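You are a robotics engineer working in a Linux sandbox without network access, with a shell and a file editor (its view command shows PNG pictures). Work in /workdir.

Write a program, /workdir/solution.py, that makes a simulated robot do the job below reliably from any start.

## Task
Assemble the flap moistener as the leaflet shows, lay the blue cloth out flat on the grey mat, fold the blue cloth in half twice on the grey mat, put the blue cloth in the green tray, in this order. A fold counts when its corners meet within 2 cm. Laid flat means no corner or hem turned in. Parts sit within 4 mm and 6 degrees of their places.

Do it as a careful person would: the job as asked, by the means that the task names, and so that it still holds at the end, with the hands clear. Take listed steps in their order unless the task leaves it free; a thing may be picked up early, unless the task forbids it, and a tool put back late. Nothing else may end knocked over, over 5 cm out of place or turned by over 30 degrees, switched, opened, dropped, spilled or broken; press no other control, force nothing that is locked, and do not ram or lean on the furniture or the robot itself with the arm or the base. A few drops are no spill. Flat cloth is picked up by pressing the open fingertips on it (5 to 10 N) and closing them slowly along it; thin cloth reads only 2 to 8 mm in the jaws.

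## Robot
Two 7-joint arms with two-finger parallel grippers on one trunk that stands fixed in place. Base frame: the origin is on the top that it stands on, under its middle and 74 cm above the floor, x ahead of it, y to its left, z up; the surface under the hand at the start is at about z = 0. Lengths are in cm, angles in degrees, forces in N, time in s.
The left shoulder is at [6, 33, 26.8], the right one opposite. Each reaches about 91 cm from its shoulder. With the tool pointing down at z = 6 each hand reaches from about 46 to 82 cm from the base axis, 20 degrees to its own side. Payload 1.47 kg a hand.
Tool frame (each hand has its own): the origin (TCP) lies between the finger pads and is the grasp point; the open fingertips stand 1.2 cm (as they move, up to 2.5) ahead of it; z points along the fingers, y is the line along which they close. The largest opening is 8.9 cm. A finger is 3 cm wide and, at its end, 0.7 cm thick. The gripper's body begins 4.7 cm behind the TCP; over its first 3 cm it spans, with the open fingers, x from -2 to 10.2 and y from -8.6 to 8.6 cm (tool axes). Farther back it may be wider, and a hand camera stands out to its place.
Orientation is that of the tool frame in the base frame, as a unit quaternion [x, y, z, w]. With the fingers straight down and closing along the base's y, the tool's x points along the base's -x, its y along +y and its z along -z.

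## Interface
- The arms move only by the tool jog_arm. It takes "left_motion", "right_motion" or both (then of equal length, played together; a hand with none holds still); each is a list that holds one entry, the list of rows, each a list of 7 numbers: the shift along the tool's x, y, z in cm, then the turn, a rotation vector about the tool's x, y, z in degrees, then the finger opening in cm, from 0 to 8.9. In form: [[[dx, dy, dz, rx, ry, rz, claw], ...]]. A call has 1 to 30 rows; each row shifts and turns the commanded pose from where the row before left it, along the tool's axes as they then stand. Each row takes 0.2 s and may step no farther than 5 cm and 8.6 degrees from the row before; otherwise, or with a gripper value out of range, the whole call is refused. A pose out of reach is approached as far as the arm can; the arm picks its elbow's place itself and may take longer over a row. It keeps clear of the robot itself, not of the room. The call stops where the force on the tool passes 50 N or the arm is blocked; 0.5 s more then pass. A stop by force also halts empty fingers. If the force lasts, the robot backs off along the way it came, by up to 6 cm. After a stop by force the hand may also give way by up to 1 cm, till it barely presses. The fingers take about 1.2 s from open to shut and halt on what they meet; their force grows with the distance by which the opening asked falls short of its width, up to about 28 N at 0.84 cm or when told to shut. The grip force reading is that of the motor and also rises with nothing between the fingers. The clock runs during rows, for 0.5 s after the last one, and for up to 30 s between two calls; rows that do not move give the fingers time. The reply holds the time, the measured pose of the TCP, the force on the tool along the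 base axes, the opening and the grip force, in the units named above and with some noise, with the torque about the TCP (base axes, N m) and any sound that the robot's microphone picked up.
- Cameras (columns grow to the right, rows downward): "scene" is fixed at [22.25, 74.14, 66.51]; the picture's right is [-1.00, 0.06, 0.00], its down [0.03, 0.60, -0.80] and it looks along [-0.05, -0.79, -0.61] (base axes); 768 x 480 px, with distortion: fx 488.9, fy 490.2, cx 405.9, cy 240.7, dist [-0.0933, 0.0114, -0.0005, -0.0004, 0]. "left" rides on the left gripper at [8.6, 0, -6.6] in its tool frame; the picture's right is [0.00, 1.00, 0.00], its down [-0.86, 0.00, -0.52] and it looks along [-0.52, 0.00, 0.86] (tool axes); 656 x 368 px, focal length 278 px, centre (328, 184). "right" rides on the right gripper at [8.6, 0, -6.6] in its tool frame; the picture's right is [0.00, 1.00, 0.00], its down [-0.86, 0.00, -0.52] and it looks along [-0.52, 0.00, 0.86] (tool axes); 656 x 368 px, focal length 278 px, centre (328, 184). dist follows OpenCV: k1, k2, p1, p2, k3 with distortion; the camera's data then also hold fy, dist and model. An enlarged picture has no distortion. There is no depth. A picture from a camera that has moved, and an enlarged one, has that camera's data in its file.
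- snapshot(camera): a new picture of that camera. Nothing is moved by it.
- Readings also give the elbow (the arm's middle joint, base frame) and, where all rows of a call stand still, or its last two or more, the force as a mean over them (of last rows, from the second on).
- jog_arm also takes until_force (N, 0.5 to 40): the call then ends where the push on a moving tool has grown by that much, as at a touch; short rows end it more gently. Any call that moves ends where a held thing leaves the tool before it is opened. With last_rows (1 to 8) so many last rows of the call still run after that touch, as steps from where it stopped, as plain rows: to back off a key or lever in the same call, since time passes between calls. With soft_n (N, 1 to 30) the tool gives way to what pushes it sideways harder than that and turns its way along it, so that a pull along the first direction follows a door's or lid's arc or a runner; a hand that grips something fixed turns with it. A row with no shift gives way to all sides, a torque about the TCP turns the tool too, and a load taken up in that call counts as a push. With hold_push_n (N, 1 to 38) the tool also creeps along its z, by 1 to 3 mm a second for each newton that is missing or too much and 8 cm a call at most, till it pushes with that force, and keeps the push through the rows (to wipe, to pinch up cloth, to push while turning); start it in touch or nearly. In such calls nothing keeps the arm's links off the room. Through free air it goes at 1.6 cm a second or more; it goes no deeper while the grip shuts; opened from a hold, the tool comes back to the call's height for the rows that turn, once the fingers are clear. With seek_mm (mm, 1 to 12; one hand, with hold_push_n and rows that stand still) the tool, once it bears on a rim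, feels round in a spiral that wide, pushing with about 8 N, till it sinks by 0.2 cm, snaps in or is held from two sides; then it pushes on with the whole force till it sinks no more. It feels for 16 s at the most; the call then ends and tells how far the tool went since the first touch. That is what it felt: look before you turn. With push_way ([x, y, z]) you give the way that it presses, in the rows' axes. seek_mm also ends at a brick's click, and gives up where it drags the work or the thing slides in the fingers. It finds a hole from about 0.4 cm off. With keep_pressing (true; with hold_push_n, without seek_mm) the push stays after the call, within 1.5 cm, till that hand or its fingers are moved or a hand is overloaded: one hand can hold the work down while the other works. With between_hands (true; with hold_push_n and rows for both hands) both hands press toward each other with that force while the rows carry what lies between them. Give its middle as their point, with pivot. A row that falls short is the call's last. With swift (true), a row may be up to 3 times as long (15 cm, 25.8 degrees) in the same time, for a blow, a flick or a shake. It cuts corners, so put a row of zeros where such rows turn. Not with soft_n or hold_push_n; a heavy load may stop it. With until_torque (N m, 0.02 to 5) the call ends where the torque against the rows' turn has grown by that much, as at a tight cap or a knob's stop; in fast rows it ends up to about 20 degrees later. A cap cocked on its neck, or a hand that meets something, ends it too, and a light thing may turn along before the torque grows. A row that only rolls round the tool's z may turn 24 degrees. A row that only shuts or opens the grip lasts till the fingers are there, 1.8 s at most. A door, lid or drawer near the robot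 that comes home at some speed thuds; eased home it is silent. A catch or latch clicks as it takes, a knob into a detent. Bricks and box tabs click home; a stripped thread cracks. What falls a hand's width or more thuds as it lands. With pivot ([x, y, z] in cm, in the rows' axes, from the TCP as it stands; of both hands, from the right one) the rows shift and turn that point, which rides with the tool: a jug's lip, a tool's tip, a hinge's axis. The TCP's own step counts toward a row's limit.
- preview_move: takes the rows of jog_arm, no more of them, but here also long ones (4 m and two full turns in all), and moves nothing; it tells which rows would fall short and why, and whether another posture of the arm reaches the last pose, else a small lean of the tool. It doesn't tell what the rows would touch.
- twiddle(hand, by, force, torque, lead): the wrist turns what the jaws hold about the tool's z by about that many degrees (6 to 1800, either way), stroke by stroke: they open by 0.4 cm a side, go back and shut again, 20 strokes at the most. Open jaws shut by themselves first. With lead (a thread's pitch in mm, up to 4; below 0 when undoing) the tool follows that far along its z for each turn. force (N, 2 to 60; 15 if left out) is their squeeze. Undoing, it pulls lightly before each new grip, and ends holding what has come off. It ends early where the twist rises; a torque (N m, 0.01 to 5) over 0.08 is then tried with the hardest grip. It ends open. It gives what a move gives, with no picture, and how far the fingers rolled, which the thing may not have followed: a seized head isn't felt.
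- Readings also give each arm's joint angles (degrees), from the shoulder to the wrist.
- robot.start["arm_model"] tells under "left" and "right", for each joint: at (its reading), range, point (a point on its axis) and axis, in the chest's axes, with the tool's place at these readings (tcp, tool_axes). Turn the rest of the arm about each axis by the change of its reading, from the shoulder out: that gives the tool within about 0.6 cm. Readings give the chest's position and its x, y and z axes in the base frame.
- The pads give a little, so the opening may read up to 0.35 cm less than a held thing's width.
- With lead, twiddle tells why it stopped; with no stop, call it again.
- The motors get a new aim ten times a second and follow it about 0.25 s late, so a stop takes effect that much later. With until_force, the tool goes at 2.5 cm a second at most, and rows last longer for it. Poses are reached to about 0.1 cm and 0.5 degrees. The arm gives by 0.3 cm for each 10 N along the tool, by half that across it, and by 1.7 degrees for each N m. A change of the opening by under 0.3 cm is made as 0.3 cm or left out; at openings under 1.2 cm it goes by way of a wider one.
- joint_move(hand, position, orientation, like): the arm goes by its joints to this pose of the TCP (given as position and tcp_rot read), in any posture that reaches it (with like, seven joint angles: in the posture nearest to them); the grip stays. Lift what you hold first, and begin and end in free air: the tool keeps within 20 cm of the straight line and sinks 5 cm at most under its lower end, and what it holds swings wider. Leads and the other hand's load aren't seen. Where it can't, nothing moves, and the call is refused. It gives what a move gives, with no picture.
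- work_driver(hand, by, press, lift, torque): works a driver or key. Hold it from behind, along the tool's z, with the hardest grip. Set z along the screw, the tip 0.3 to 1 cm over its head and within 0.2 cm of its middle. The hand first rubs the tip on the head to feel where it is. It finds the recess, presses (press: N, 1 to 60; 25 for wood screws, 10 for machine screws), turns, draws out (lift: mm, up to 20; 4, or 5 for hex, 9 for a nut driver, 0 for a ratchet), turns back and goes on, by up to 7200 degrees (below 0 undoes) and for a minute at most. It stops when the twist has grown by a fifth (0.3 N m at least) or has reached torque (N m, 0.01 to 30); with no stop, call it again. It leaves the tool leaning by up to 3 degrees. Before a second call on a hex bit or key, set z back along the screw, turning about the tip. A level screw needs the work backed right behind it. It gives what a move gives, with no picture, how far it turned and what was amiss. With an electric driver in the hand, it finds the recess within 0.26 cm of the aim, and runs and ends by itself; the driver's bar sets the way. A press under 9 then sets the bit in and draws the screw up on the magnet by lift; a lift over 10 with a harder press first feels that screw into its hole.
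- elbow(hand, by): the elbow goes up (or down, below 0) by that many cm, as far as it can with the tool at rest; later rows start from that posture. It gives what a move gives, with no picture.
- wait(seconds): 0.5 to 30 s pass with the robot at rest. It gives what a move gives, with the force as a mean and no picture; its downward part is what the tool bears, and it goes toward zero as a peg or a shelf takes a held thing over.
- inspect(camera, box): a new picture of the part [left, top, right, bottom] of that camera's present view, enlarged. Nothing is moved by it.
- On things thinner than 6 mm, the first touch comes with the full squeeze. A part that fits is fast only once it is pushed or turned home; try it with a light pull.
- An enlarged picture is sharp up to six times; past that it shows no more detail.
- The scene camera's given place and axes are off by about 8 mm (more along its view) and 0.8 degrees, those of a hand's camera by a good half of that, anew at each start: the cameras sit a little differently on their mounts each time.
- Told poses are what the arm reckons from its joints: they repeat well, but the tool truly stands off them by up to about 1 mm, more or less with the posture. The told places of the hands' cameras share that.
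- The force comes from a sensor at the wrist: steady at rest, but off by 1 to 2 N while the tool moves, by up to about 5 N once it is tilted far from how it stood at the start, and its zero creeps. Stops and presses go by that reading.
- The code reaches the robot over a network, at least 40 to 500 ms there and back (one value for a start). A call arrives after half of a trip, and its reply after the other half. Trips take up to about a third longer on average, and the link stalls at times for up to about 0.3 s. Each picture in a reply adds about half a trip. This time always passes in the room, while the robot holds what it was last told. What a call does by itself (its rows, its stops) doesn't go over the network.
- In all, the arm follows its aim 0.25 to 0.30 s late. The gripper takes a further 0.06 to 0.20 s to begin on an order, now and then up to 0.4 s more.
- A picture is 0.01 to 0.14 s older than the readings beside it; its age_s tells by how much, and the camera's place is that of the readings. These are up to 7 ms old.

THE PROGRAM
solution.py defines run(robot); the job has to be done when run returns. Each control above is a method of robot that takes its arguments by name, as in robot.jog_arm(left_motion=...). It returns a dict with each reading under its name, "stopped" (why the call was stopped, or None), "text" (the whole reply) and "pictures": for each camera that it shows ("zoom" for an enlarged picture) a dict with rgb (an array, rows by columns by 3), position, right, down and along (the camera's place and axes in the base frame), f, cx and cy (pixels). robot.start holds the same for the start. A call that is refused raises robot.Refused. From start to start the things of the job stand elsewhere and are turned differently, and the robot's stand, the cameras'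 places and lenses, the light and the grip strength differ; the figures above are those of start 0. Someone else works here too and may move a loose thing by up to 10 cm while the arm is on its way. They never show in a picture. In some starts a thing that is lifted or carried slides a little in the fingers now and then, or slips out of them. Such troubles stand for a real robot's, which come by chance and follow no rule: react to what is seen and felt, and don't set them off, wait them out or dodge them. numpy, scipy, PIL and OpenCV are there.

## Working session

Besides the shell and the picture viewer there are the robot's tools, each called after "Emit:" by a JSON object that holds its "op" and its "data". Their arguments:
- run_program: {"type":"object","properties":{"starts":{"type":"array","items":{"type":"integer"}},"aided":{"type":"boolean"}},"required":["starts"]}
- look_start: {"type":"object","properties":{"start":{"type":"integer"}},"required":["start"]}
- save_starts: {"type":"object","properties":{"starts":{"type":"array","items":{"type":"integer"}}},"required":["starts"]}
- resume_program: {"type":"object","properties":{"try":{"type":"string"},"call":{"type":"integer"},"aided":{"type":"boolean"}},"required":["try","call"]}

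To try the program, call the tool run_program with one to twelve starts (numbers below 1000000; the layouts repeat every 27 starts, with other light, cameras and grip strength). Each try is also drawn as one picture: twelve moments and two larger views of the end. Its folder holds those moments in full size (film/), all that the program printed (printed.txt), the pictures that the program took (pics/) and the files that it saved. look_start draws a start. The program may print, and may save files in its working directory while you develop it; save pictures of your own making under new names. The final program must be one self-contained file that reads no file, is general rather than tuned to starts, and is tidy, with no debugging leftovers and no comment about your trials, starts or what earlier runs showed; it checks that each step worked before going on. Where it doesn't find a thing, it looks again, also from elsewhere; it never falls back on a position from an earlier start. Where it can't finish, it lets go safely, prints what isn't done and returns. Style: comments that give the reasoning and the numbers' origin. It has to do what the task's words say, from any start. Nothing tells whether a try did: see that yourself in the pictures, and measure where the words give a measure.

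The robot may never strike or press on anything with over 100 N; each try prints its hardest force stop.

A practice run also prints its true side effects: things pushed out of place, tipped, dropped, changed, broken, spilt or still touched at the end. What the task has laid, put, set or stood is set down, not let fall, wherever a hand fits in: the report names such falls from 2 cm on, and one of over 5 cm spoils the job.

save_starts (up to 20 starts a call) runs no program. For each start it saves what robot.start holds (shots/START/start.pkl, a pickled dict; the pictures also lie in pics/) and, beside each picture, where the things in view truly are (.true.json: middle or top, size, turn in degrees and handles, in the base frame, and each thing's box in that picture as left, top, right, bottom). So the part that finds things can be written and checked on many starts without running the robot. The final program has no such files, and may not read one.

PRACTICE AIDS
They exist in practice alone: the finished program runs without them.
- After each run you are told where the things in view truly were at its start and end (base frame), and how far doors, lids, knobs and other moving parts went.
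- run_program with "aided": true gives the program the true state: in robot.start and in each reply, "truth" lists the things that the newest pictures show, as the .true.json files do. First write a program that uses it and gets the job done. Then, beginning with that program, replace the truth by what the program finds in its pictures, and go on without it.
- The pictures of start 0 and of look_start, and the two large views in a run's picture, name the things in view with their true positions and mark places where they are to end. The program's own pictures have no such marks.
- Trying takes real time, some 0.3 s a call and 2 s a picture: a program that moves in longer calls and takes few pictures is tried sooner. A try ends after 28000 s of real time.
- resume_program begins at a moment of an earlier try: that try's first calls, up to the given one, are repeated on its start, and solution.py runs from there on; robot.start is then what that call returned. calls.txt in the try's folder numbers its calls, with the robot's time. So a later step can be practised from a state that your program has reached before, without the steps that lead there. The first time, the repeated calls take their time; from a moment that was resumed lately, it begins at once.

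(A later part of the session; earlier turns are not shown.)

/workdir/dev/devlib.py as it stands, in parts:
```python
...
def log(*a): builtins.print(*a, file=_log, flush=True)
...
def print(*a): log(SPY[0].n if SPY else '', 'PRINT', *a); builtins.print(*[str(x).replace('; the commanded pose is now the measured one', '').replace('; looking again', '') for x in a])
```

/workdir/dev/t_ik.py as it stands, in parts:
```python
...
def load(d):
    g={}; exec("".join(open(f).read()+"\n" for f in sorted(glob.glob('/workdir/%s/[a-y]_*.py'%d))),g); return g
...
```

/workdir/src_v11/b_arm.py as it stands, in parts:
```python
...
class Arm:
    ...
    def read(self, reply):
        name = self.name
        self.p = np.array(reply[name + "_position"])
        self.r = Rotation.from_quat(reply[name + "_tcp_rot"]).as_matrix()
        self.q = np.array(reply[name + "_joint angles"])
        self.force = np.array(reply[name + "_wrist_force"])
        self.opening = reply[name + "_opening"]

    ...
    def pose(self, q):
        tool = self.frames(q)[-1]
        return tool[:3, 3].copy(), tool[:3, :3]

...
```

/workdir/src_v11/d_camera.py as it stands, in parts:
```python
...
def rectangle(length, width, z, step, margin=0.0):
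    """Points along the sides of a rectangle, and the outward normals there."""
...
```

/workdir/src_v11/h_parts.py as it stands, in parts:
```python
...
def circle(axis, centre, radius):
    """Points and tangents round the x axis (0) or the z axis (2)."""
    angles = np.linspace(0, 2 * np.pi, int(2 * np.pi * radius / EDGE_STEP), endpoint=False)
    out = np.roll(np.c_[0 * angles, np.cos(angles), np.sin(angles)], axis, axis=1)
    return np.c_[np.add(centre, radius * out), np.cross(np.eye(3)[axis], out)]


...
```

```bash
cd /workdir; python3 - <<'EOF'
import re,glob
for f in sorted(glob.glob('runs/096_start*/spy.txt')):
    L=open(f).read().splitlines()
    print(f)
    for l in L:
        if 'out of reach' in l and '(row' in l or 'stopped in' in l and 'as much as was asked' not in l:
            l=re.sub(r'hardest press of base.*?N stops so far: \d+, the hardest at \d+ N','',l); l=re.sub(r' f\[.*?\]','',l); l=l.replace('out of reach, approached as far as the arm can:','OOR').replace('jog_arm ','').replace(' degrees','d')
            l=re.sub(r'stops so far: \d+, the hardest at \d+ N','',l); l=re.sub(r'the commanded pose.*','',l)
            print('  ',l[:290])
EOF
```

```text
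runs/096_start12/spy.txt
   139 447 282.1 {} L30 p[20.24, -20.4, 29.75] o0.24 q[71, 15, 4, 86, -1, 79, 121] left hand OOR row 9 (row 9: the arm would meet the other arm; short by 2.1 cm and 0.0d)
   171 548 344.7 {'until_force': 2.5} L10 p[9.38, 11.57, 28.13] o0.21 q[78, -50, -7, 147, 7, 86, -17] R10 p[8.87, -25.24, 28.02] o0.24 q[59, -86, 2, 156, 3, 110, -29] right hand OOR row 9 (row 9: the arm would meet the robot's body; short by 0.4 cm and 0.0d) stopped in row 10 (right hand): th
   258 916 576.9 {'hold_push_n': 4} L11 p[10.94, -16.29, 1.66] o8.07 q[68, 25, 15, 122, -12, 32, -68] left hand OOR row 11 (row 11: the arm would meet the robot's body; short by 0.7 cm and 0.0d)
   259 917 578.4 {} L2 p[10.93, -16.26, 2.06] o8.37 q[68, 25, 15, 122, -12, 33, -68] left hand OOR row 1 (row 1: the arm would meet the other arm; short by 1.3 cm and 0.0d)
   378 1420 895.8 {'until_force': 2.5} L16 p[9.48, 11.35, 28.29] o0.27 q[44, -51, 14, 146, 22, 93, -37] R16 p[8.88, -25.09, 28.18] o0.21 q[52, -86, 5, 156, 5, 110, -35] right hand OOR row 14 (row 14: the arm would meet the robot's body; short by 0.4 cm and 0.0d) stopped in row 15 (left hand):
   446 1663 1081.2 {'hold_push_n': 4} L9 p[10.43, -16.73, 1.7] o8.04 q[61, 27, 23, 121, -19, 34, 118] left hand OOR row 9 (row 9: the arm would meet the robot's body; short by 0.2 cm and 0.0d)
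   447 1666 1082.8 {} L2 p[10.38, -16.67, 2.63] o8.85 q[61, 26, 23, 121, -18, 35, 118] left hand OOR row 1 (row 1: the arm would meet the other arm; short by 2.8 cm and 0.0d)
   533 2008 1309.0 {'until_force': 2.5} L10 p[9.6, 11.68, 28.21] o0.27 q[73, -50, -5, 147, 9, 87, -20] R10 p[8.75, -25.15, 28.03] o0.21 q[53, -87, 4, 156, 5, 110, -34] right hand OOR row 8 (row 8: the arm would meet the robot's body; short by 0.4 cm and 0.0d)
runs/096_start13/spy.txt
   178 566 393.1 {'until_force': 2.5} L20 p[47.72, -17.54, 32.04] o0.23 q[39, 51, 21, 27, -2, 101, 52] R20 p[20.9, -17.77, 32.6] o0.29 q[89, -53, -15, 139, -24, 101, -102] left hand OOR row 6 (row 6: the arm is stretched; short by 0.5 cm and 0.0d) stopped in row 6 (right hand): the force on t
   306 1093 755.1 {'until_force': 2.5} L21 p[20.99, 23.08, 32.45] o0.23 q[5, -77, 16, 150, 12, 92, 13] R21 p[45.94, 23.27, 31.98] o0.2 q[56, 54, 10, 22, -20, 96, 58] right hand OOR row 5 (row 5: the arm is stretched; short by 0.5 cm and 0.0d)
   308 1097 758.1 {} R2 p[45.81, 23.18, 32.28] o3.4 q[56, 53, 9, 24, -20, 96, 58] right hand OOR row 1 (row 1: the arm is stretched; short by 1.7 cm and 0.0d)
   327 1168 806.8 {} L19 p[29.88, 30.27, 14.11] o0.0 q[-10, -45, 19, 167, 15, 57, 36] R19 p[28.09, -2.83, 14.16] o0.2 q[40, -11, 13, 144, 3, 47, -77] stopped in row 7 (left hand): the held thing left the tool; 
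runs/096_start18/spy.txt
   60 184 107.0 {} R7 p[30.05, -40.68, 7.37] o3.93 q[-33, 0, -4, 148, 27, 67, 25]  stopped in row 7 (right hand): the force on the tool passed its limit at 57 N (the readings are from after the stop); 
   97 228 163.7 {} R4 p[44.11, -41.14, 6.59] o2.83 q[-32, 5, 16, 140, 10, 40, 48]  stopped in row 4 (right hand): the held thing left the tool; 
   312 954 619.3 {} R30 p[27.45, 0.59, 29.29] o0.23 q[57, -12, 0, 118, 0, 77, -94]  stopped in row 23 (left hand): the force on the tool passed its limit at 52 N (the readings are from after the stop) (hand on the other arm); 
   315 968 627.0 {} R27 p[18.36, 7.89, 35.09] o0.23 q[169, -48, -61, 104, -42, 99, -43] right hand OOR row 6 (row 6: the arm would meet the other arm; short by 3.2 cm and 0.0d) 
   630 2020 1371.1 {} L30 p[21.99, -3.13, 11.1] o0.0 q[33, -4, 32, 142, 3, 41, 83]  stopped in row 3 (left hand): the held thing left the tool; 
   681 2184 1495.2 {} L15 p[16.67, 11.0, 28.09] o0.31 q[51, -47, 8, 145, 7, 82, -37] R15 p[14.95, -19.74, 28.04] o0.0 q[23, -72, 16, 153, 15, 98, -57]  stopped in row 13 (right hand): the held thing left the tool; 
   692 2220 1521.8 {} R19 p[29.26, -6.95, 42.37] o3.8 q[36, -21, 8, 105, 3, 96, -15] right hand OOR row 17 (row 17: the arm would meet the other arm; short by 2.8 cm and 0.0d) 
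runs/096_start2/spy.txt
   371 1396 878.7 {} R30 p[27.14, 34.69, 28.59] o0.36 q[91, 53, -51, 41, 42, 86, 25] right hand OOR row 9 (row 9: the arm would meet the other arm; short by 3.2 cm and 4.0d)
   435 1664 1039.0 {} L17 p[46.44, 42.05, 16.21] o0.03 q[-10, -5, -1, 134, 0, 51, 5] R17 p[29.73, 25.29, 16.05] o0.2 q[68, 35, 0, 79, 0, 66, 32] stopped in row 6 (left hand): the held thing left the tool; 
   455 1754 1093.8 {'until_force': 2.5} L13 p[55.84, 43.37, 27.89] o0.27 q[103, -19, -105, 99, -18, 76, 1] R13 p[19.25, 42.43, 27.94] o0.27 q[86, 42, -14, 58, 19, 53, 70] right hand OOR row 11 (row 11: the arm would meet the other arm; short by 0.4 cm and 0.0d)
   498 1883 1199.8 {} R30 p[23.63, 29.55, 29.23] o0.24 q[65, 28, 15, 71, -14, 72, 84] right hand OOR row 9 (row 9: the arm would meet the other arm; short by 2.8 cm and 2.0d)
   500 1893 1205.2 {} R26 p[28.71, 29.6, 36.99] o0.0 q[64, 30, 13, 56, -14, 79, 79] stopped in row 10 (right hand): the held thing left the tool; 
runs/096_start20/spy.txt
   249 789 539.7 {} L28 p[61.48, 38.55, 29.44] o0.4 q[-8, 15, 3, 86, 0, 77, 84] R28 p[60.42, 15.51, 29.43] o0.0 q[56, 39, -16, 59, -10, 62, -40] stopped in row 5 (right hand): the held thing left the tool; 
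   328 1130 742.9 {} L25 p[62.42, 36.57, 32.49] o0.31 q[10, 19, -18, 77, 5, 84, 82] R25 p[61.72, 16.39, 32.26] o0.0 q[35, 35, 10, 62, -5, 54, -46] stopped in row 25 (right hand): the held thing left the tool; 
   547 2096 1341.3 {'until_force': 2.5} L20 p[62.31, 40.67, 32.06] o0.19 q[-18, 19, 13, 77, -4, 84, 85] R20 p[61.08, 13.3, 31.99] o0.0 q[43, 36, 3, 59, -24, 66, -37] stopped in row 6 (right hand): the held thing left the tool; 
   693 2618 1759.5 {} R8 p[25.48, 28.48, 34.32] o8.83 q[74, 34, 11, 54, -29, 89, 83] right hand OOR row 8 (row 8: the arm would meet the other arm; short by 1.8 cm and 1.0d)
runs/096_start22/spy.txt
   208 565 462.6 {'until_force': 2.5} L10 p[9.47, 12.06, 28.21] o0.28 q[73, -51, -5, 148, 9, 87, -20] R10 p[8.99, -25.36, 28.21] o0.21 q[53, -86, 3, 156, 4, 110, -34] right hand OOR row 10 (row 10: the arm would meet the robot's body; short by 0.4 cm and 0.0d) stopped in row 10 (left hand): t
   258 759 600.1 {'hold_push_n': 4} R27 p[33.71, 26.96, 2.54] o5.41 q[51, 52, 19, 76, -18, 53, -105] stops so far: 1 stopped in row 11 (right hand): the arm was blocked (arm near the other arm); 
   416 1395 1052.8 {'until_force': 2.5} L17 p[8.9, 12.08, 28.14] o0.23 q[66, -56, 9, 149, 8, 86, -18] R17 p[8.9, -25.33, 28.14] o0.21 q[57, -87, 3, 156, 3, 110, -31] right hand OOR row 16 (row 16: the arm would meet the robot's body; short by 0.4 cm and 0.0d) stops so far: 1 stopped in row 17
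   516 1835 1379.0 {} L17 p[22.99, -3.15, 8.44] o0.28 q[175, 20, -102, 159, -20, 5, -129] R17 p[29.65, -10.81, 9.01] o0.23 q[14, -15, 29, 156, 15, 38, 107] left hand OOR row 1 (row 1: joint 1 at its end (1 is at the shoulder); short by 1.0 cm and 3.0d) stops so far: 1
   520 1851 1387.1 {} L30 p[22.99, -3.15, 8.54] o0.28 q[175, 21, -101, 160, -11, 4, -135] left hand OOR row 1 (row 1: joint 1 at its end (1 is at the shoulder); short by 2.7 cm and 4.0d) stops so far: 1
runs/096_start25/spy.txt
   252 816 537.4 {} R5 p[24.81, 15.42, 6.76] o3.85 q[-57, -39, 120, 113, 44, 53, 83] right hand OOR row 2 (row 2: the arm would meet the other arm; short by 3.7 cm and 0.0d)
   323 1105 731.3 {} R6 p[24.8, 8.08, 11.23] o0.35 q[175, -99, -71, 122, -88, 111, -175] right hand OOR row 2 (row 2: joint 1, 7 at its end (1 is at the shoulder); short by 1.9 cm and 1.0d)
   325 1120 738.2 {} R29 p[24.84, 8.33, 18.58] o0.35 q[175, -89, -65, 118, -77, 109, -175] right hand OOR row 3 (row 3: joint 1, 7 at its end (1 is at the shoulder); short by 1.2 cm and 1.0d)
   326 1136 742.2 {'until_force': 5} R8 p[24.77, 8.31, 11.17] o0.35 q[175, -104, -69, 123, -90, 113, -175] right hand OOR row 5 (row 5: joint 1, 7 at its end (1 is at the shoulder); short by 1.7 cm and 0.0d)
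   366 1234 833.4 {} R25 p[29.2, -6.88, 42.4] o3.76 q[26, -22, 16, 105, 6, 96, -18] right hand OOR row 23 (row 23: the arm would meet the other arm; short by 2.8 cm and 0.0d)
   414 1432 960.2 {} L16 p[26.33, 5.12, 7.72] o0.0 q[27, -8, 26, 153, 7, 33, 83] R16 p[24.7, -16.13, 7.65] o0.29 q[45, -28, -4, 171, -3, 36, -74] stopped in row 3 (left hand): the held thing left the tool; 
   646 2289 1539.1 {} L17 p[36.37, -12.8, 12.54] o0.15 q[-14, 39, 65, 120, 6, 32, 83] R17 p[29.05, -20.12, 11.91] o0.29 q[31, -38, 0, 170, -5, 42, 2] the left forearm leant on something, up to 39 N stops so far: 1 stopped in row 7 (left hand): the arm was blocked (forearm on something outside
   710 2510 1685.7 {} L16 p[24.19, 5.48, 9.56] o0.0 q[43, -13, 13, 155, 5, 38, 105] R16 p[28.06, -14.53, 9.52] o0.4 q[36, -22, 3, 163, 2, 39, -89] stops so far: 1 stopped in row 4 (left hand): the held thing left the tool; 
runs/096_start26/spy.txt
   451 1713 1078.7 {} L4 p[41.87, 22.73, 6.89] o0.0 q[-4, 18, 16, 121, 3, 68, 9] R4 p[31.56, 22.64, 6.23] o0.36 q[55, 40, 12, 88, -13, 54, 36] stopped in row 4 (left hand): the held thing left the tool; 
runs/096_start3/spy.txt
   413 1196 790.2 {'until_force': 2.5} L13 p[9.31, 12.35, 28.51] o0.4 q[56, -52, 5, 147, 16, 91, -30] R13 p[8.62, -25.37, 28.06] o0.04 q[56, -86, 4, 156, 4, 110, -31] right hand OOR row 13 (row 13: the arm would meet the robot's body; short by 0.4 cm and 0.0d)
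   505 1576 989.7 {'until_force': 2.5} L11 p[9.56, 12.97, 28.54] o0.12 q[36, -67, 4, 157, 32, 93, 129] R11 p[9.68, -25.39, 28.22] o0.28 q[54, -68, -17, 153, 6, 112, 141] right hand OOR row 10 (row 10: the arm would meet the robot's body; short by 0.4 cm and 0.0d)
   506 1579 990.8 {} R1 p[9.72, -25.36, 28.2] o3.0 q[54, -68, -17, 153, 6, 112, 141] stopped in row 1 (left hand): the held thing left the tool; 
   595 1833 1176.5 {'hold_push_n': 9} R11 p[17.65, -7.16, 2.78] o0.8 q[-9, -68, 88, 159, 80, 70, 8] right hand OOR row 8 (row 8: the arm would meet the robot's body; short by 0.2 cm and 0.0d)
   596 1846 1181.6 {} R30 p[24.87, -4.38, 24.25] o0.0 q[-17, -54, 55, 135, 41, 85, 14] stopped in row 23 (right hand): the held thing left the tool; 
runs/096_start4/spy.txt
   157 461 296.5 {'until_force': 2.5} L11 p[61.97, 22.85, 27.96] o0.0 q[9, 18, 0, 85, 0, 76, 55] R11 p[36.29, -2.84, 27.96] o0.24 q[-12, -16, 51, 118, 13, 72, -11] stopped in row 9 (left hand): the held thing left the tool; 
runs/096_start6/spy.txt
   251 701 493.4 {} L4 p[31.93, 17.51, 6.91] o0.16 q[11, 5, 11, 139, 12, 62, 10] R4 p[21.68, 17.91, 6.26] o0.29 q[65, 25, 9, 111, -8, 44, 45] stopped in row 4 (left hand): the held thing left the tool; 
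   270 777 534.2 {} L17 p[29.74, -3.22, 7.25] o0.21 q[44, 36, 17, 95, -12, 88, 63] R17 p[18.98, -1.91, 8.25] o0.29 q[19, -25, 48, 173, -46, -6, 154] right hand OOR row 15 (row 15: the arm would meet the robot's body; short by 1.3 cm and 4.0d)
   520 1669 1157.3 {} R11 p[27.64, 2.65, 36.5] o8.84 q[55, -28, 7, 128, -10, 59, 36] right hand OOR row 10 (row 10: the arm would meet the other arm; short by 2.3 cm and 0.0d)
runs/096_start8/spy.txt
   116 246 186.0 {} R5 p[35.6, -33.75, 3.86] o4.72 q[-16, -8, 16, 164, 5, 24, 64] stopped in row 5 (right hand): the held thing left the tool; 
   156 403 287.1 {} L12 p[25.58, -0.75, 39.84] o8.88 q[63, -7, -2, 95, 0, 100, 1] left hand OOR row 3 (row 3: the arm would meet the other arm; short by 1.6 cm and 0.0d) stops so far: 1 stopped in row 4 (left hand): the arm was blocked (hand on the other arm); 
   157 405 289.1 {} L11 p[30.25, 4.92, 52.83] o8.88 q[63, 12, -1, 50, -23, 137, -26] the left wrist leant on something, up to 348 N  stopped in row 5 (right hand): the force on the tool passed its limit at 291 N (the readings are from after the stop) (hand on the other arm); 
   164 416 306.6 {} L21 p[-2.74, -20.1, 45.27] o8.88 q[87, 23, 20, 48, -8, 108, -42] left hand OOR row 19 (row 19: the arm would meet the other arm; short by 1.8 cm and 3.0d) 
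   179 457 349.0 {} L30 p[21.24, -22.0, 35.19] o0.24 q[68, 13, 1, 81, 12, 79, 127] left hand OOR row 12 (row 12: the arm would meet the other arm; short by 1.8 cm and 0.0d) 
   232 620 449.1 {} L13 p[31.8, 19.53, 24.83] o0.24 q[23, -27, 0, 138, 4, 79, 63] R13 p[18.65, 5.89, 24.72] o0.0 q[21, -17, 45, 126, 13, 67, 8]  stopped in row 8 (right hand): the held thing left the tool; 
   389 1145 763.2 {} L16 p[40.61, 13.14, 39.17] o3.8 q[-114, 16, 150, 104, -8, 90, 8] left hand OOR row 16 (row 16: the arm would meet the other arm; short by 3.0 cm and 0.0d) 
   532 1762 1149.1 {} R5 p[24.77, 15.55, 7.15] o3.76 q[23, 31, 49, 114, -32, 47, -15] right hand OOR row 2 (row 2: the arm would meet the other arm; short by 3.7 cm and 0.0d) 
   643 2208 1437.8 {} L3 p[12.21, 10.37, 23.67] o0.04 q[44, -57, 23, 155, 19, 78, 2] R3 p[28.37, -5.3, 23.59] o0.28 q[37, -16, 8, 131, 9, 72, -99]  stopped in row 3 (left hand): the held thing left the tool; 
   663 2298 1490.4 {'until_force': 2.5} L17 p[11.33, 14.6, 28.22] o0.0 q[52, -54, 3, 148, 14, 93, -35] R17 p[10.66, -24.05, 28.23] o0.28 q[46, -82, 5, 155, 5, 106, -41]  stopped in row 17 (left hand): the held thing left the tool; 
   684 2383 1539.5 {} R5 p[24.54, 15.2, 7.37] o3.76 q[46, 22, 23, 116, -13, 43, 21] right hand OOR row 2 (row 2: the arm would meet the other arm; short by 3.3 cm and 0.0d) 
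   700 2453 1589.8 {} R5 p[24.74, 15.49, 7.12] o3.84 q[66, 21, 2, 115, -1, 42, 70] right hand OOR row 2 (row 2: the arm would meet the other arm; short by 3.6 cm and 0.0d) 
   715 2534 1644.6 {} R5 p[24.68, 15.3, 7.2] o3.8 q[57, 21, 12, 116, -7, 42, 52] right hand OOR row 2 (row 2: the arm would meet the other arm; short by 3.5 cm and 0.0d) 
```

```bash
cd /workdir/dev; cat carries.py; cat crop.py; cat seq.py; grep -n "EDGE_FROM_MAT" ../src/*.py | head -3; grep -n -B3 -A8 "carry" ../runs/096_start13/log.txt | cut -c1-210 | head -70
```

```text
import re,sys,glob
for d in sorted(sum((glob.glob('/workdir/runs/%s_start*'%r) for r in sys.argv[1:]),[])):
    try: L=open(d+'/log.txt').read().split('\n'); S={int(l.split()[0]):l for l in open(d+'/spy.txt') if l.split()[0].isdigit()}
    except FileNotFoundError: continue
    for i,l in enumerate(L):
        if re.match(r'\d+ carry',l):
            n=int(next(x for x in L[i::-1] if re.match(r'\d+ pinch',x)).split()[0])
            b=next((x for x in L[i::-1] if '## folds' in x),''); a=next((x for x in L[i:] if '## folds' in x),'')
            o=[re.findall(r' o([\d.]+) q',S[k])[0] for k in range(n,n+4) if ' o' in S[k] and re.findall(r' o([\d.]+) q',S[k])]
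            print(d.split('/')[-1],n,o,re.findall(r' f(\[.*?\]) o.* q(\[.*?\])',S[n])[0],b[b.find('misfit'):],'->',a[a.find('misfit'):])
from tops import *
# crop.py cols scale run:n ... : ortho close-ups with raised contrast
rb=type('R',(),{})(); rb.start=pickle.load(open('/workdir/shots/1/start.pkl','rb')); rig=Rig(rb); ims=[];lab=[]; H=float(os.environ.get('H',11))
for a in sys.argv[3:]:
    run,ns=a.split(':'); run='/workdir/runs/'+run; M=pickle.load(open(run+'/mounts.pkl','rb')); T=None
    for d in pics(run):
        for t in d['truth'] or []:
            if t['name']=='blue cloth': T=t
        h=d['tag']
        if h in HANDS and str(d['n']) in ns.split(','):
            rig.take(d['read']); rig.arms[h].mount[:]=M[h]; v=View(d['pic'],rig.arms[h],[]); c=np.array(T['centre'][:2])
            if os.environ.get('RAW'): im=np.ascontiguousarray(v.rgb[...,::-1]); P=lambda k:v.project(np.array(k)).astype(int).tolist()
            else:
                ch=Chart(c,H,H/180); im=np.nan_to_num(np.dstack([ch.lay(v,np.float32(v.rgb[...,k]),0.8) for k in (2,1,0)])); P=lambda k:((v.on_level(v.project(np.array(k)),0.8)[:2]-c+H)/ch.step).astype(int).tolist()
            g=v.rgb[navy(v)>0.8][:,::-1].mean(0); im=np.ascontiguousarray(np.clip((im-g)*2+140,0,255).astype(np.uint8))
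            for i,k in enumerate(T['own_corners']): cv2.circle(im,P(k),3,(0,0,255),1); cv2.putText(im,str(i),(P(k)[0]+5,P(k)[1]),0,0.4,(0,255,255),1)
            ims.append(im); lab.append('%s %d'%(run.split('start')[1],d['n']))
mont(ims,int(sys.argv[1]),'/workdir/view/a.png',float(sys.argv[2]),lab)
from tops import *
# seq.py cols scale run [first last] : ortho views of the high looks at the cloth, with true corners
run='/workdir/runs/'+sys.argv[3]; n0=[int(l.split()[0]) for l in open(run+'/log.txt') if 'CLOTH BEGINS' in l]; lo=int(sys.argv[4]) if len(sys.argv)>4 else (n0+[0])[0]; hi=int(sys.argv[5]) if len(sys.argv)>5 else 9999
rb=type('R',(),{})(); rb.start=pickle.load(open('/workdir/shots/1/start.pkl','rb')); rig=Rig(rb); M=pickle.load(open(run+'/mounts.pkl','rb')); ims=[];lab=[]; T=None
H=float(os.environ.get('H',24))
for d in pics(run):
    for t in d['truth'] or []:
        if t['name']=='blue cloth': T=t
    h=d['tag']
    if h in HANDS and lo<=d['n']<=hi and d['pic']['position'][2]>25 and T:
        if lab and K==T['own_corners']: continue
        K=T['own_corners']; rig.take(d['read']); rig.arms[h].mount[:]=M[h]; v=View(d['pic'],rig.arms[h],[]); c=np.array(T['centre'][:2])
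        im,P=ortho(v,c,int(H),int(120/H)); im=(255*(im/255.)**0.7).astype(np.uint8)
        for i,k in enumerate(T['own_corners']): cv2.circle(im,P(k),4,(0,0,255),1); cv2.putText(im,str(i),(P(k)[0]+5,P(k)[1]),0,0.4,(0,255,255),1)
        ims.append(im); lab.append('%d %d,%d'%(d['n'],*c))
mont(ims,int(sys.argv[1]),'/workdir/view/a.png',float(sys.argv[2]),lab)
../src/c_robot.py:60:        edge = WALL_FROM_MAT + EDGE_FROM_MAT - self.obstacles["wall"].distance(points).max()
../src/e_room.py:7:EDGE_FROM_MAT = 30.0         # and the top's front edge, on the other side
180-459 pinch r 0.40 
181-460 take_up 0.32 
182-463 release r [ 34.69 -50.09   1.33] 0 0.36
183:465 carry  
184-467 look truth [[38.7, -36.5, 0.5], [35.9, -36.1, 2.8], [40.1, -37.6, 2.2], [37.9, -35.4, 0.5]] 0.25 3.7
185-467 look area 0.24 long 20 sides [13.44 13.17 15.27 14.82] cut [0.28 0.06 0.33 2.13] over 47.9 hems [np.float64(1.81), np.float64(1.81), np.float64(1.84)] 
186-  ## folds 2 carried 1 ways [-1, 90] misfit 1.1 D 4.5 xy 4.5
187-467 draw False 
188-473 release r [ 34.84 -45.75   0.86] -73 8.05
189-474 slide [ 34. -44.] -> [ 34. -46.] by 0 
190-476 look truth [[38.7, -36.5, 0.5], [36.9, -37.8, 3.1], [40.7, -39.4, 1.0], [38.0, -35.4, 0.5]] 0.26 3.4
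191-476 look area 0.26 long 20 sides [14.99 14.   15.6  14.03] cut [-0.09 -0.04  0.66  1.78] over 49.4 hems [1.61, np.float64(1.76), np.float64(1.89)] 
--
209-511 pinch r 0.36 
210-512 take_up 0.32 
211-515 release r [ 34.51 -49.06   1.06] 0 0.32
212:517 carry  
213-519 look truth [[35.3, -33.8, 2.6], [34.7, -36.5, 3.0], [41.3, -38.6, 0.5], [33.8, -34.1, 2.5]] 0.29 4.0
214-519 look area 0.28 long 21 sides [14.87 17.49 17.16 12.23] cut [0.88 0.58 3.28 0.27] over 48.4 hems [np.float64(1.7), 1.71, np.float64(2.8)] 
215-  ## folds 2 carried 1 ways [3, 90] misfit 3.3 D 9.0 xy 8.7
216-533 pinch r 0.20 
217-535 release r [28.04 34.    0.92] -40 0.20
218-537 trail  
219-538 raise_elbow right q [-106.  -27.  173.   92.    3.   61.  106.] 
220-543 look truth [[28.8, -5.0, 0.1], [30.2, 17.1, 0.1], [28.3, 34.7, 0.5], [28.1, 13.0, 1.7]] 0.58 2.1
--
281-693 gather again 0.36 
282-694 take_up 0.36 
283-697 release r [ 34.96 -49.     1.42] 0 0.36
284:699 carry  
285-701 look truth [[39.3, -37.6, 2.0], [39.2, -37.4, 0.5], [39.4, -35.9, 0.9], [37.1, -36.4, 1.8]] 0.25 3.6
286-701 look area 0.24 long 20 sides [13.31 12.9  15.17 15.06] cut [ 0.6  -0.27  0.66  0.61] over 47.8 hems [1.62, 1.72, 1.72] 
287-  ## folds 2 carried 1 ways [1, 90] misfit 1.3 D 2.7 xy 2.5
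288-706 draw True 
289-708 look truth [[40.5, -36.4, 1.4], [39.2, -37.4, 0.5], [39.5, -35.7, 0.6], [37.6, -35.6, 1.5]] 0.25 3.3
290-708 look area 0.25 long 21 sides [12.38 13.09 15.9  15.61] cut [ 0.08 -0.06  0.52  1.88] over 47.2 hems [np.float64(1.86), 1.92, np.float64(2.1)] 
291-  ## folds 2 carried 1 ways [10, 103] misfit 1.8 D 3.0 xy 3.0
292-713 PRINT cloth: the cloth has been moved; looking again
```

```bash
cd /workdir/dev; python3 carries.py 096 | cut -c1-260; for s in 2 4 22 26; do grep -A2 " carry" ../runs/096_start$s/log.txt | grep "look truth" | cut -c1-150; done; python3 - <<'EOF'
import re
for s in (13,2,4,22,26):
    L=open('/workdir/runs/096_start%d/log.txt'%s).read().split('\n')
    for i,l in enumerate(L):
        if re.match(r'\d+ carry',l):
            b=next(x for x in L[i::-1] if ' look area' in x); a=next(x for x in L[i:] if ' look area' in x); print(s,b.split()[0],a.split()[0])
EOF
```

```text
096_start12 324 ['0.6', '0.39', '0.39', '0.39'] ('[1.7, -1.1, 9.1]', '[31, -2, 8, 159, 24, 25, -29]') misfit 1.4 D 8.1 xy 8.0 -> misfit 1.4 D 7.1 xy 7.1
096_start13 459 ['0.4', '0.32', '0.32', '0.32'] ('[0.8, -2.7, 10.2]', '[35, 31, 23, 116, -14, 26, 66]') misfit 0.3 D 1.1 xy 0.9 -> misfit 1.1 D 4.5 xy 4.5
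096_start13 511 ['0.36', '0.32', '0.32', '0.32'] ('[0.6, -5.4, 9.8]', '[-7, 3, -24, 150, 16, 33, -55]') misfit 1.7 D 5.3 xy 5.3 -> misfit 3.3 D 9.0 xy 8.7
096_start13 687 ['0.29', '0.23', '0.23', '4.25'] ('[0.1, -2.1, 8.6]', '[36, 32, 21, 113, -10, 28, 54]') misfit 1.3 D 1.5 xy 1.4 -> misfit 1.3 D 2.7 xy 2.5
096_start2 688 ['0.41', '0.41', '0.41', '0.41'] ('[0.6, -2.1, 11.1]', '[56, 44, 13, 91, -10, 35, 78]') misfit 1.4 D 2.4 xy 2.0 -> misfit 2.4 D 6.3 xy 6.1
096_start22 351 ['0.48', '0.48', '0.48', '0.48'] ('[2.4, 1.3, 9.8]', '[10, -18, 48, 168, 28, 36, 81]') misfit 0.5 D 3.4 xy 3.0 -> misfit 0.7 D 2.6 xy 2.6
096_start26 274 ['0.65', '0.32', '0.32', '0.32'] ('[0.6, 2.4, 10.2]', '[37, 33, 26, 107, -24, 52, 78]') misfit 0.6 D 14.4 xy 14.3 -> misfit 2.1 D 15.8 xy 15.8
096_start26 641 ['0.24', '0.2', '0.2', '4.32'] ('[-1.0, 1.8, 10.4]', '[29, 36, 30, 105, -29, 53, 75]') misfit 0.6 D 1.3 xy 1.0 -> misfit 2.8 D 6.7 xy 6.7
096_start4 305 ['0.4', '0.4', '0.4', '0.36'] ('[-0.9, 3.3, 10.7]', '[70, 38, -6, 96, 0, 53, -117]') misfit 1.0 D 2.5 xy 2.5 -> misfit 1.6 D 2.1 xy 2.1
096_start8 480 ['0.6', '0.44', '0.44', '0.44'] ('[1.5, -1.2, 12.1]', '[32, -5, 2, 162, 23, 26, -30]') misfit 1.5 D 20.3 xy 20.3 -> misfit 1.9 D 19.0 xy 18.9
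696 look truth [[16.3, -32.5, 0.5], [21.2, -33.7, 2.2], [15.2, -32.8, 0.6], [16.6, -32.8, 0.7]] 0.25 3.9
313 look truth [[34.8, -31.1, 0.5], [34.4, -30.9, 2.0], [34.0, -29.2, 1.1], [34.2, -30.8, 0.6]] 0.25 3.6
360 look truth [[61.1, -60.7, 0.5], [59.6, -60.3, 1.3], [61.8, -59.0, 1.8], [60.2, -59.8, 2.1]] 0.26 3.3
282 look truth [[21.8, -54.2, 2.1], [28.4, -40.2, 1.1], [20.2, -53.7, 0.5], [20.9, -53.4, 2.3]] 0.27 2.7
661 look truth [[23.9, -49.0, 1.7], [17.2, -49.1, 1.8], [18.7, -52.8, 1.8], [19.0, -52.6, 1.2]] 0.28 3.5
13 452 467
13 505 519
13 680 701
2 681 696
4 297 313
22 341 360
26 266 282
26 633 661
```

```bash
cd /workdir/dev; H=12 python3 crop.py 4 0.8 096_start13:452,467,680,701 096_start2:681,696 096_start26:633,661 096_start4:297,313 096_start22:341,360
```

```text
(no output)
```

View /workdir/view/a.png

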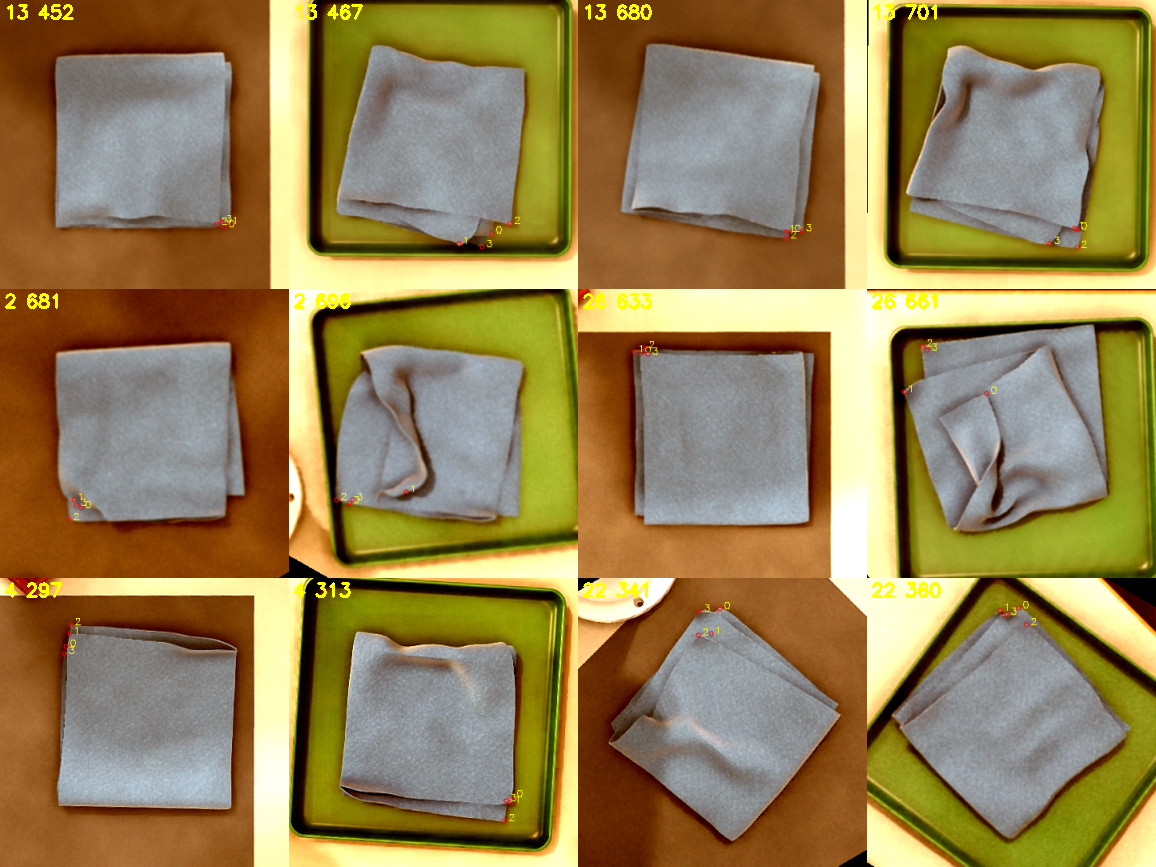

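```bash
cd /workdir/dev; cat > plan_view.py <<'EOF'
import json,glob,sys,pickle,numpy as np,cv2
S=2.6; ims=[]
for s in map(int,sys.argv[2:]):
    im=np.full((430,290,3),255,np.uint8)
    P=lambda x,y:(int((x+20)*S),int((75-y)*S))
    seen={}
    for f in glob.glob('/workdir/shots/%d/pics/*.true.json'%s):
        d=json.load(open(f)); d=d if isinstance(d,list) else d.get('things',d)
        for t in d: seen[t['name']]=t
    for n,t in seen.items():
        c=t.get('centre') or t.get('middle') or t.get('top'); sz=t.get('size'); a=np.radians(t.get('turn',t.get('yaw',0)) or 0)
        if c is None or sz is None: continue
        R=np.array([[np.cos(a),-np.sin(a)],[np.sin(a),np.cos(a)]]); q=np.array([[1,1],[1,-1],[-1,-1],[-1,1]])*np.array(sz[:2])/2@R.T+c[:2]
        cv2.polylines(im,[np.array([P(*k) for k in q])],True,(0,140,0) if 'tray' in n else (200,0,0) if 'cloth' in n else (0,0,0),1); cv2.putText(im,n.split()[-1][:6],(P(*c[:2])[0]-14,P(*c[:2])[1]+3),0,0.33,(0,0,200),1)
    for b in ((6,33),(6,-33),(0,0)): cv2.circle(im,P(*b),int(6*S),(120,120,120),-1)
    cv2.putText(im,str(s),(4,16),0,0.6,(0,0,0),2); cv2.rectangle(im,(0,0),(289,429),(0,0,0),1); ims.append(im)
c=int(sys.argv[1]); ims+=[ims[0]*0]*(-len(ims)%c)
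cv2.imwrite('/workdir/view/a.png',np.vstack([np.hstack(ims[i:i+c]) for i in range(0,len(ims),c)]))
EOF
python3 -c "
import json,glob
d=json.load(open(sorted(glob.glob('/workdir/shots/13/pics/*scene*.true.json'))[0])); print(str(d)[:900])"; python3 plan_view.py 5 0 1 2 3 4 5 6 7 8 9 10 11 12 13 14
```

```text
{'time_s': 0.0, 'things': [{'name': 'moistener foot', 'centre': [11.2, -6.9, 0.8], 'size': [11.2, 8.0, 1.6], 'yaw': -97.0, 'tilt': 0, 'foot_top_z': [0.0, 1.6], 'box': [343, 283, 395, 323]}, {'name': 'blue well', 'centre': [21.1, -21.2, 2.6], 'size': [8.4, 5.6, 5.2], 'yaw': -96.0, 'tilt': 0, 'foot_top_z': [0.0, 5.2], 'box': [411, 243, 449, 273]}, {'name': 'felt wick', 'centre': [6.6, -19.4, 0.9], 'size': [4.0, 4.0, 1.7], 'yaw': 94.0, 'tilt': 0, 'foot_top_z': [0.0, 1.7], 'box': [414, 312, 432, 330]}, {'name': 'white roller', 'centre': [28.4, -27.7, 2.2], 'size': [3.8, 3.8, 8.8], 'yaw': -5.0, 'tilt': 90, 'foot_top_z': [0.1, 4.2], 'box': [438, 218, 475, 237]}, {'name': 'steel collar', 'centre': [36.2, -7.3, 0.6], 'size': [9.8, 6.3, 1.1], 'yaw': 14.0, 'tilt': 0, 'foot_top_z': [0.0, 1.1], 'box': [354, 177, 388, 222]}, {'name': 'blue cloth', 'centre': [25.8, 22.7, 2.3], 'corners': [[24.5, 12.3,
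```

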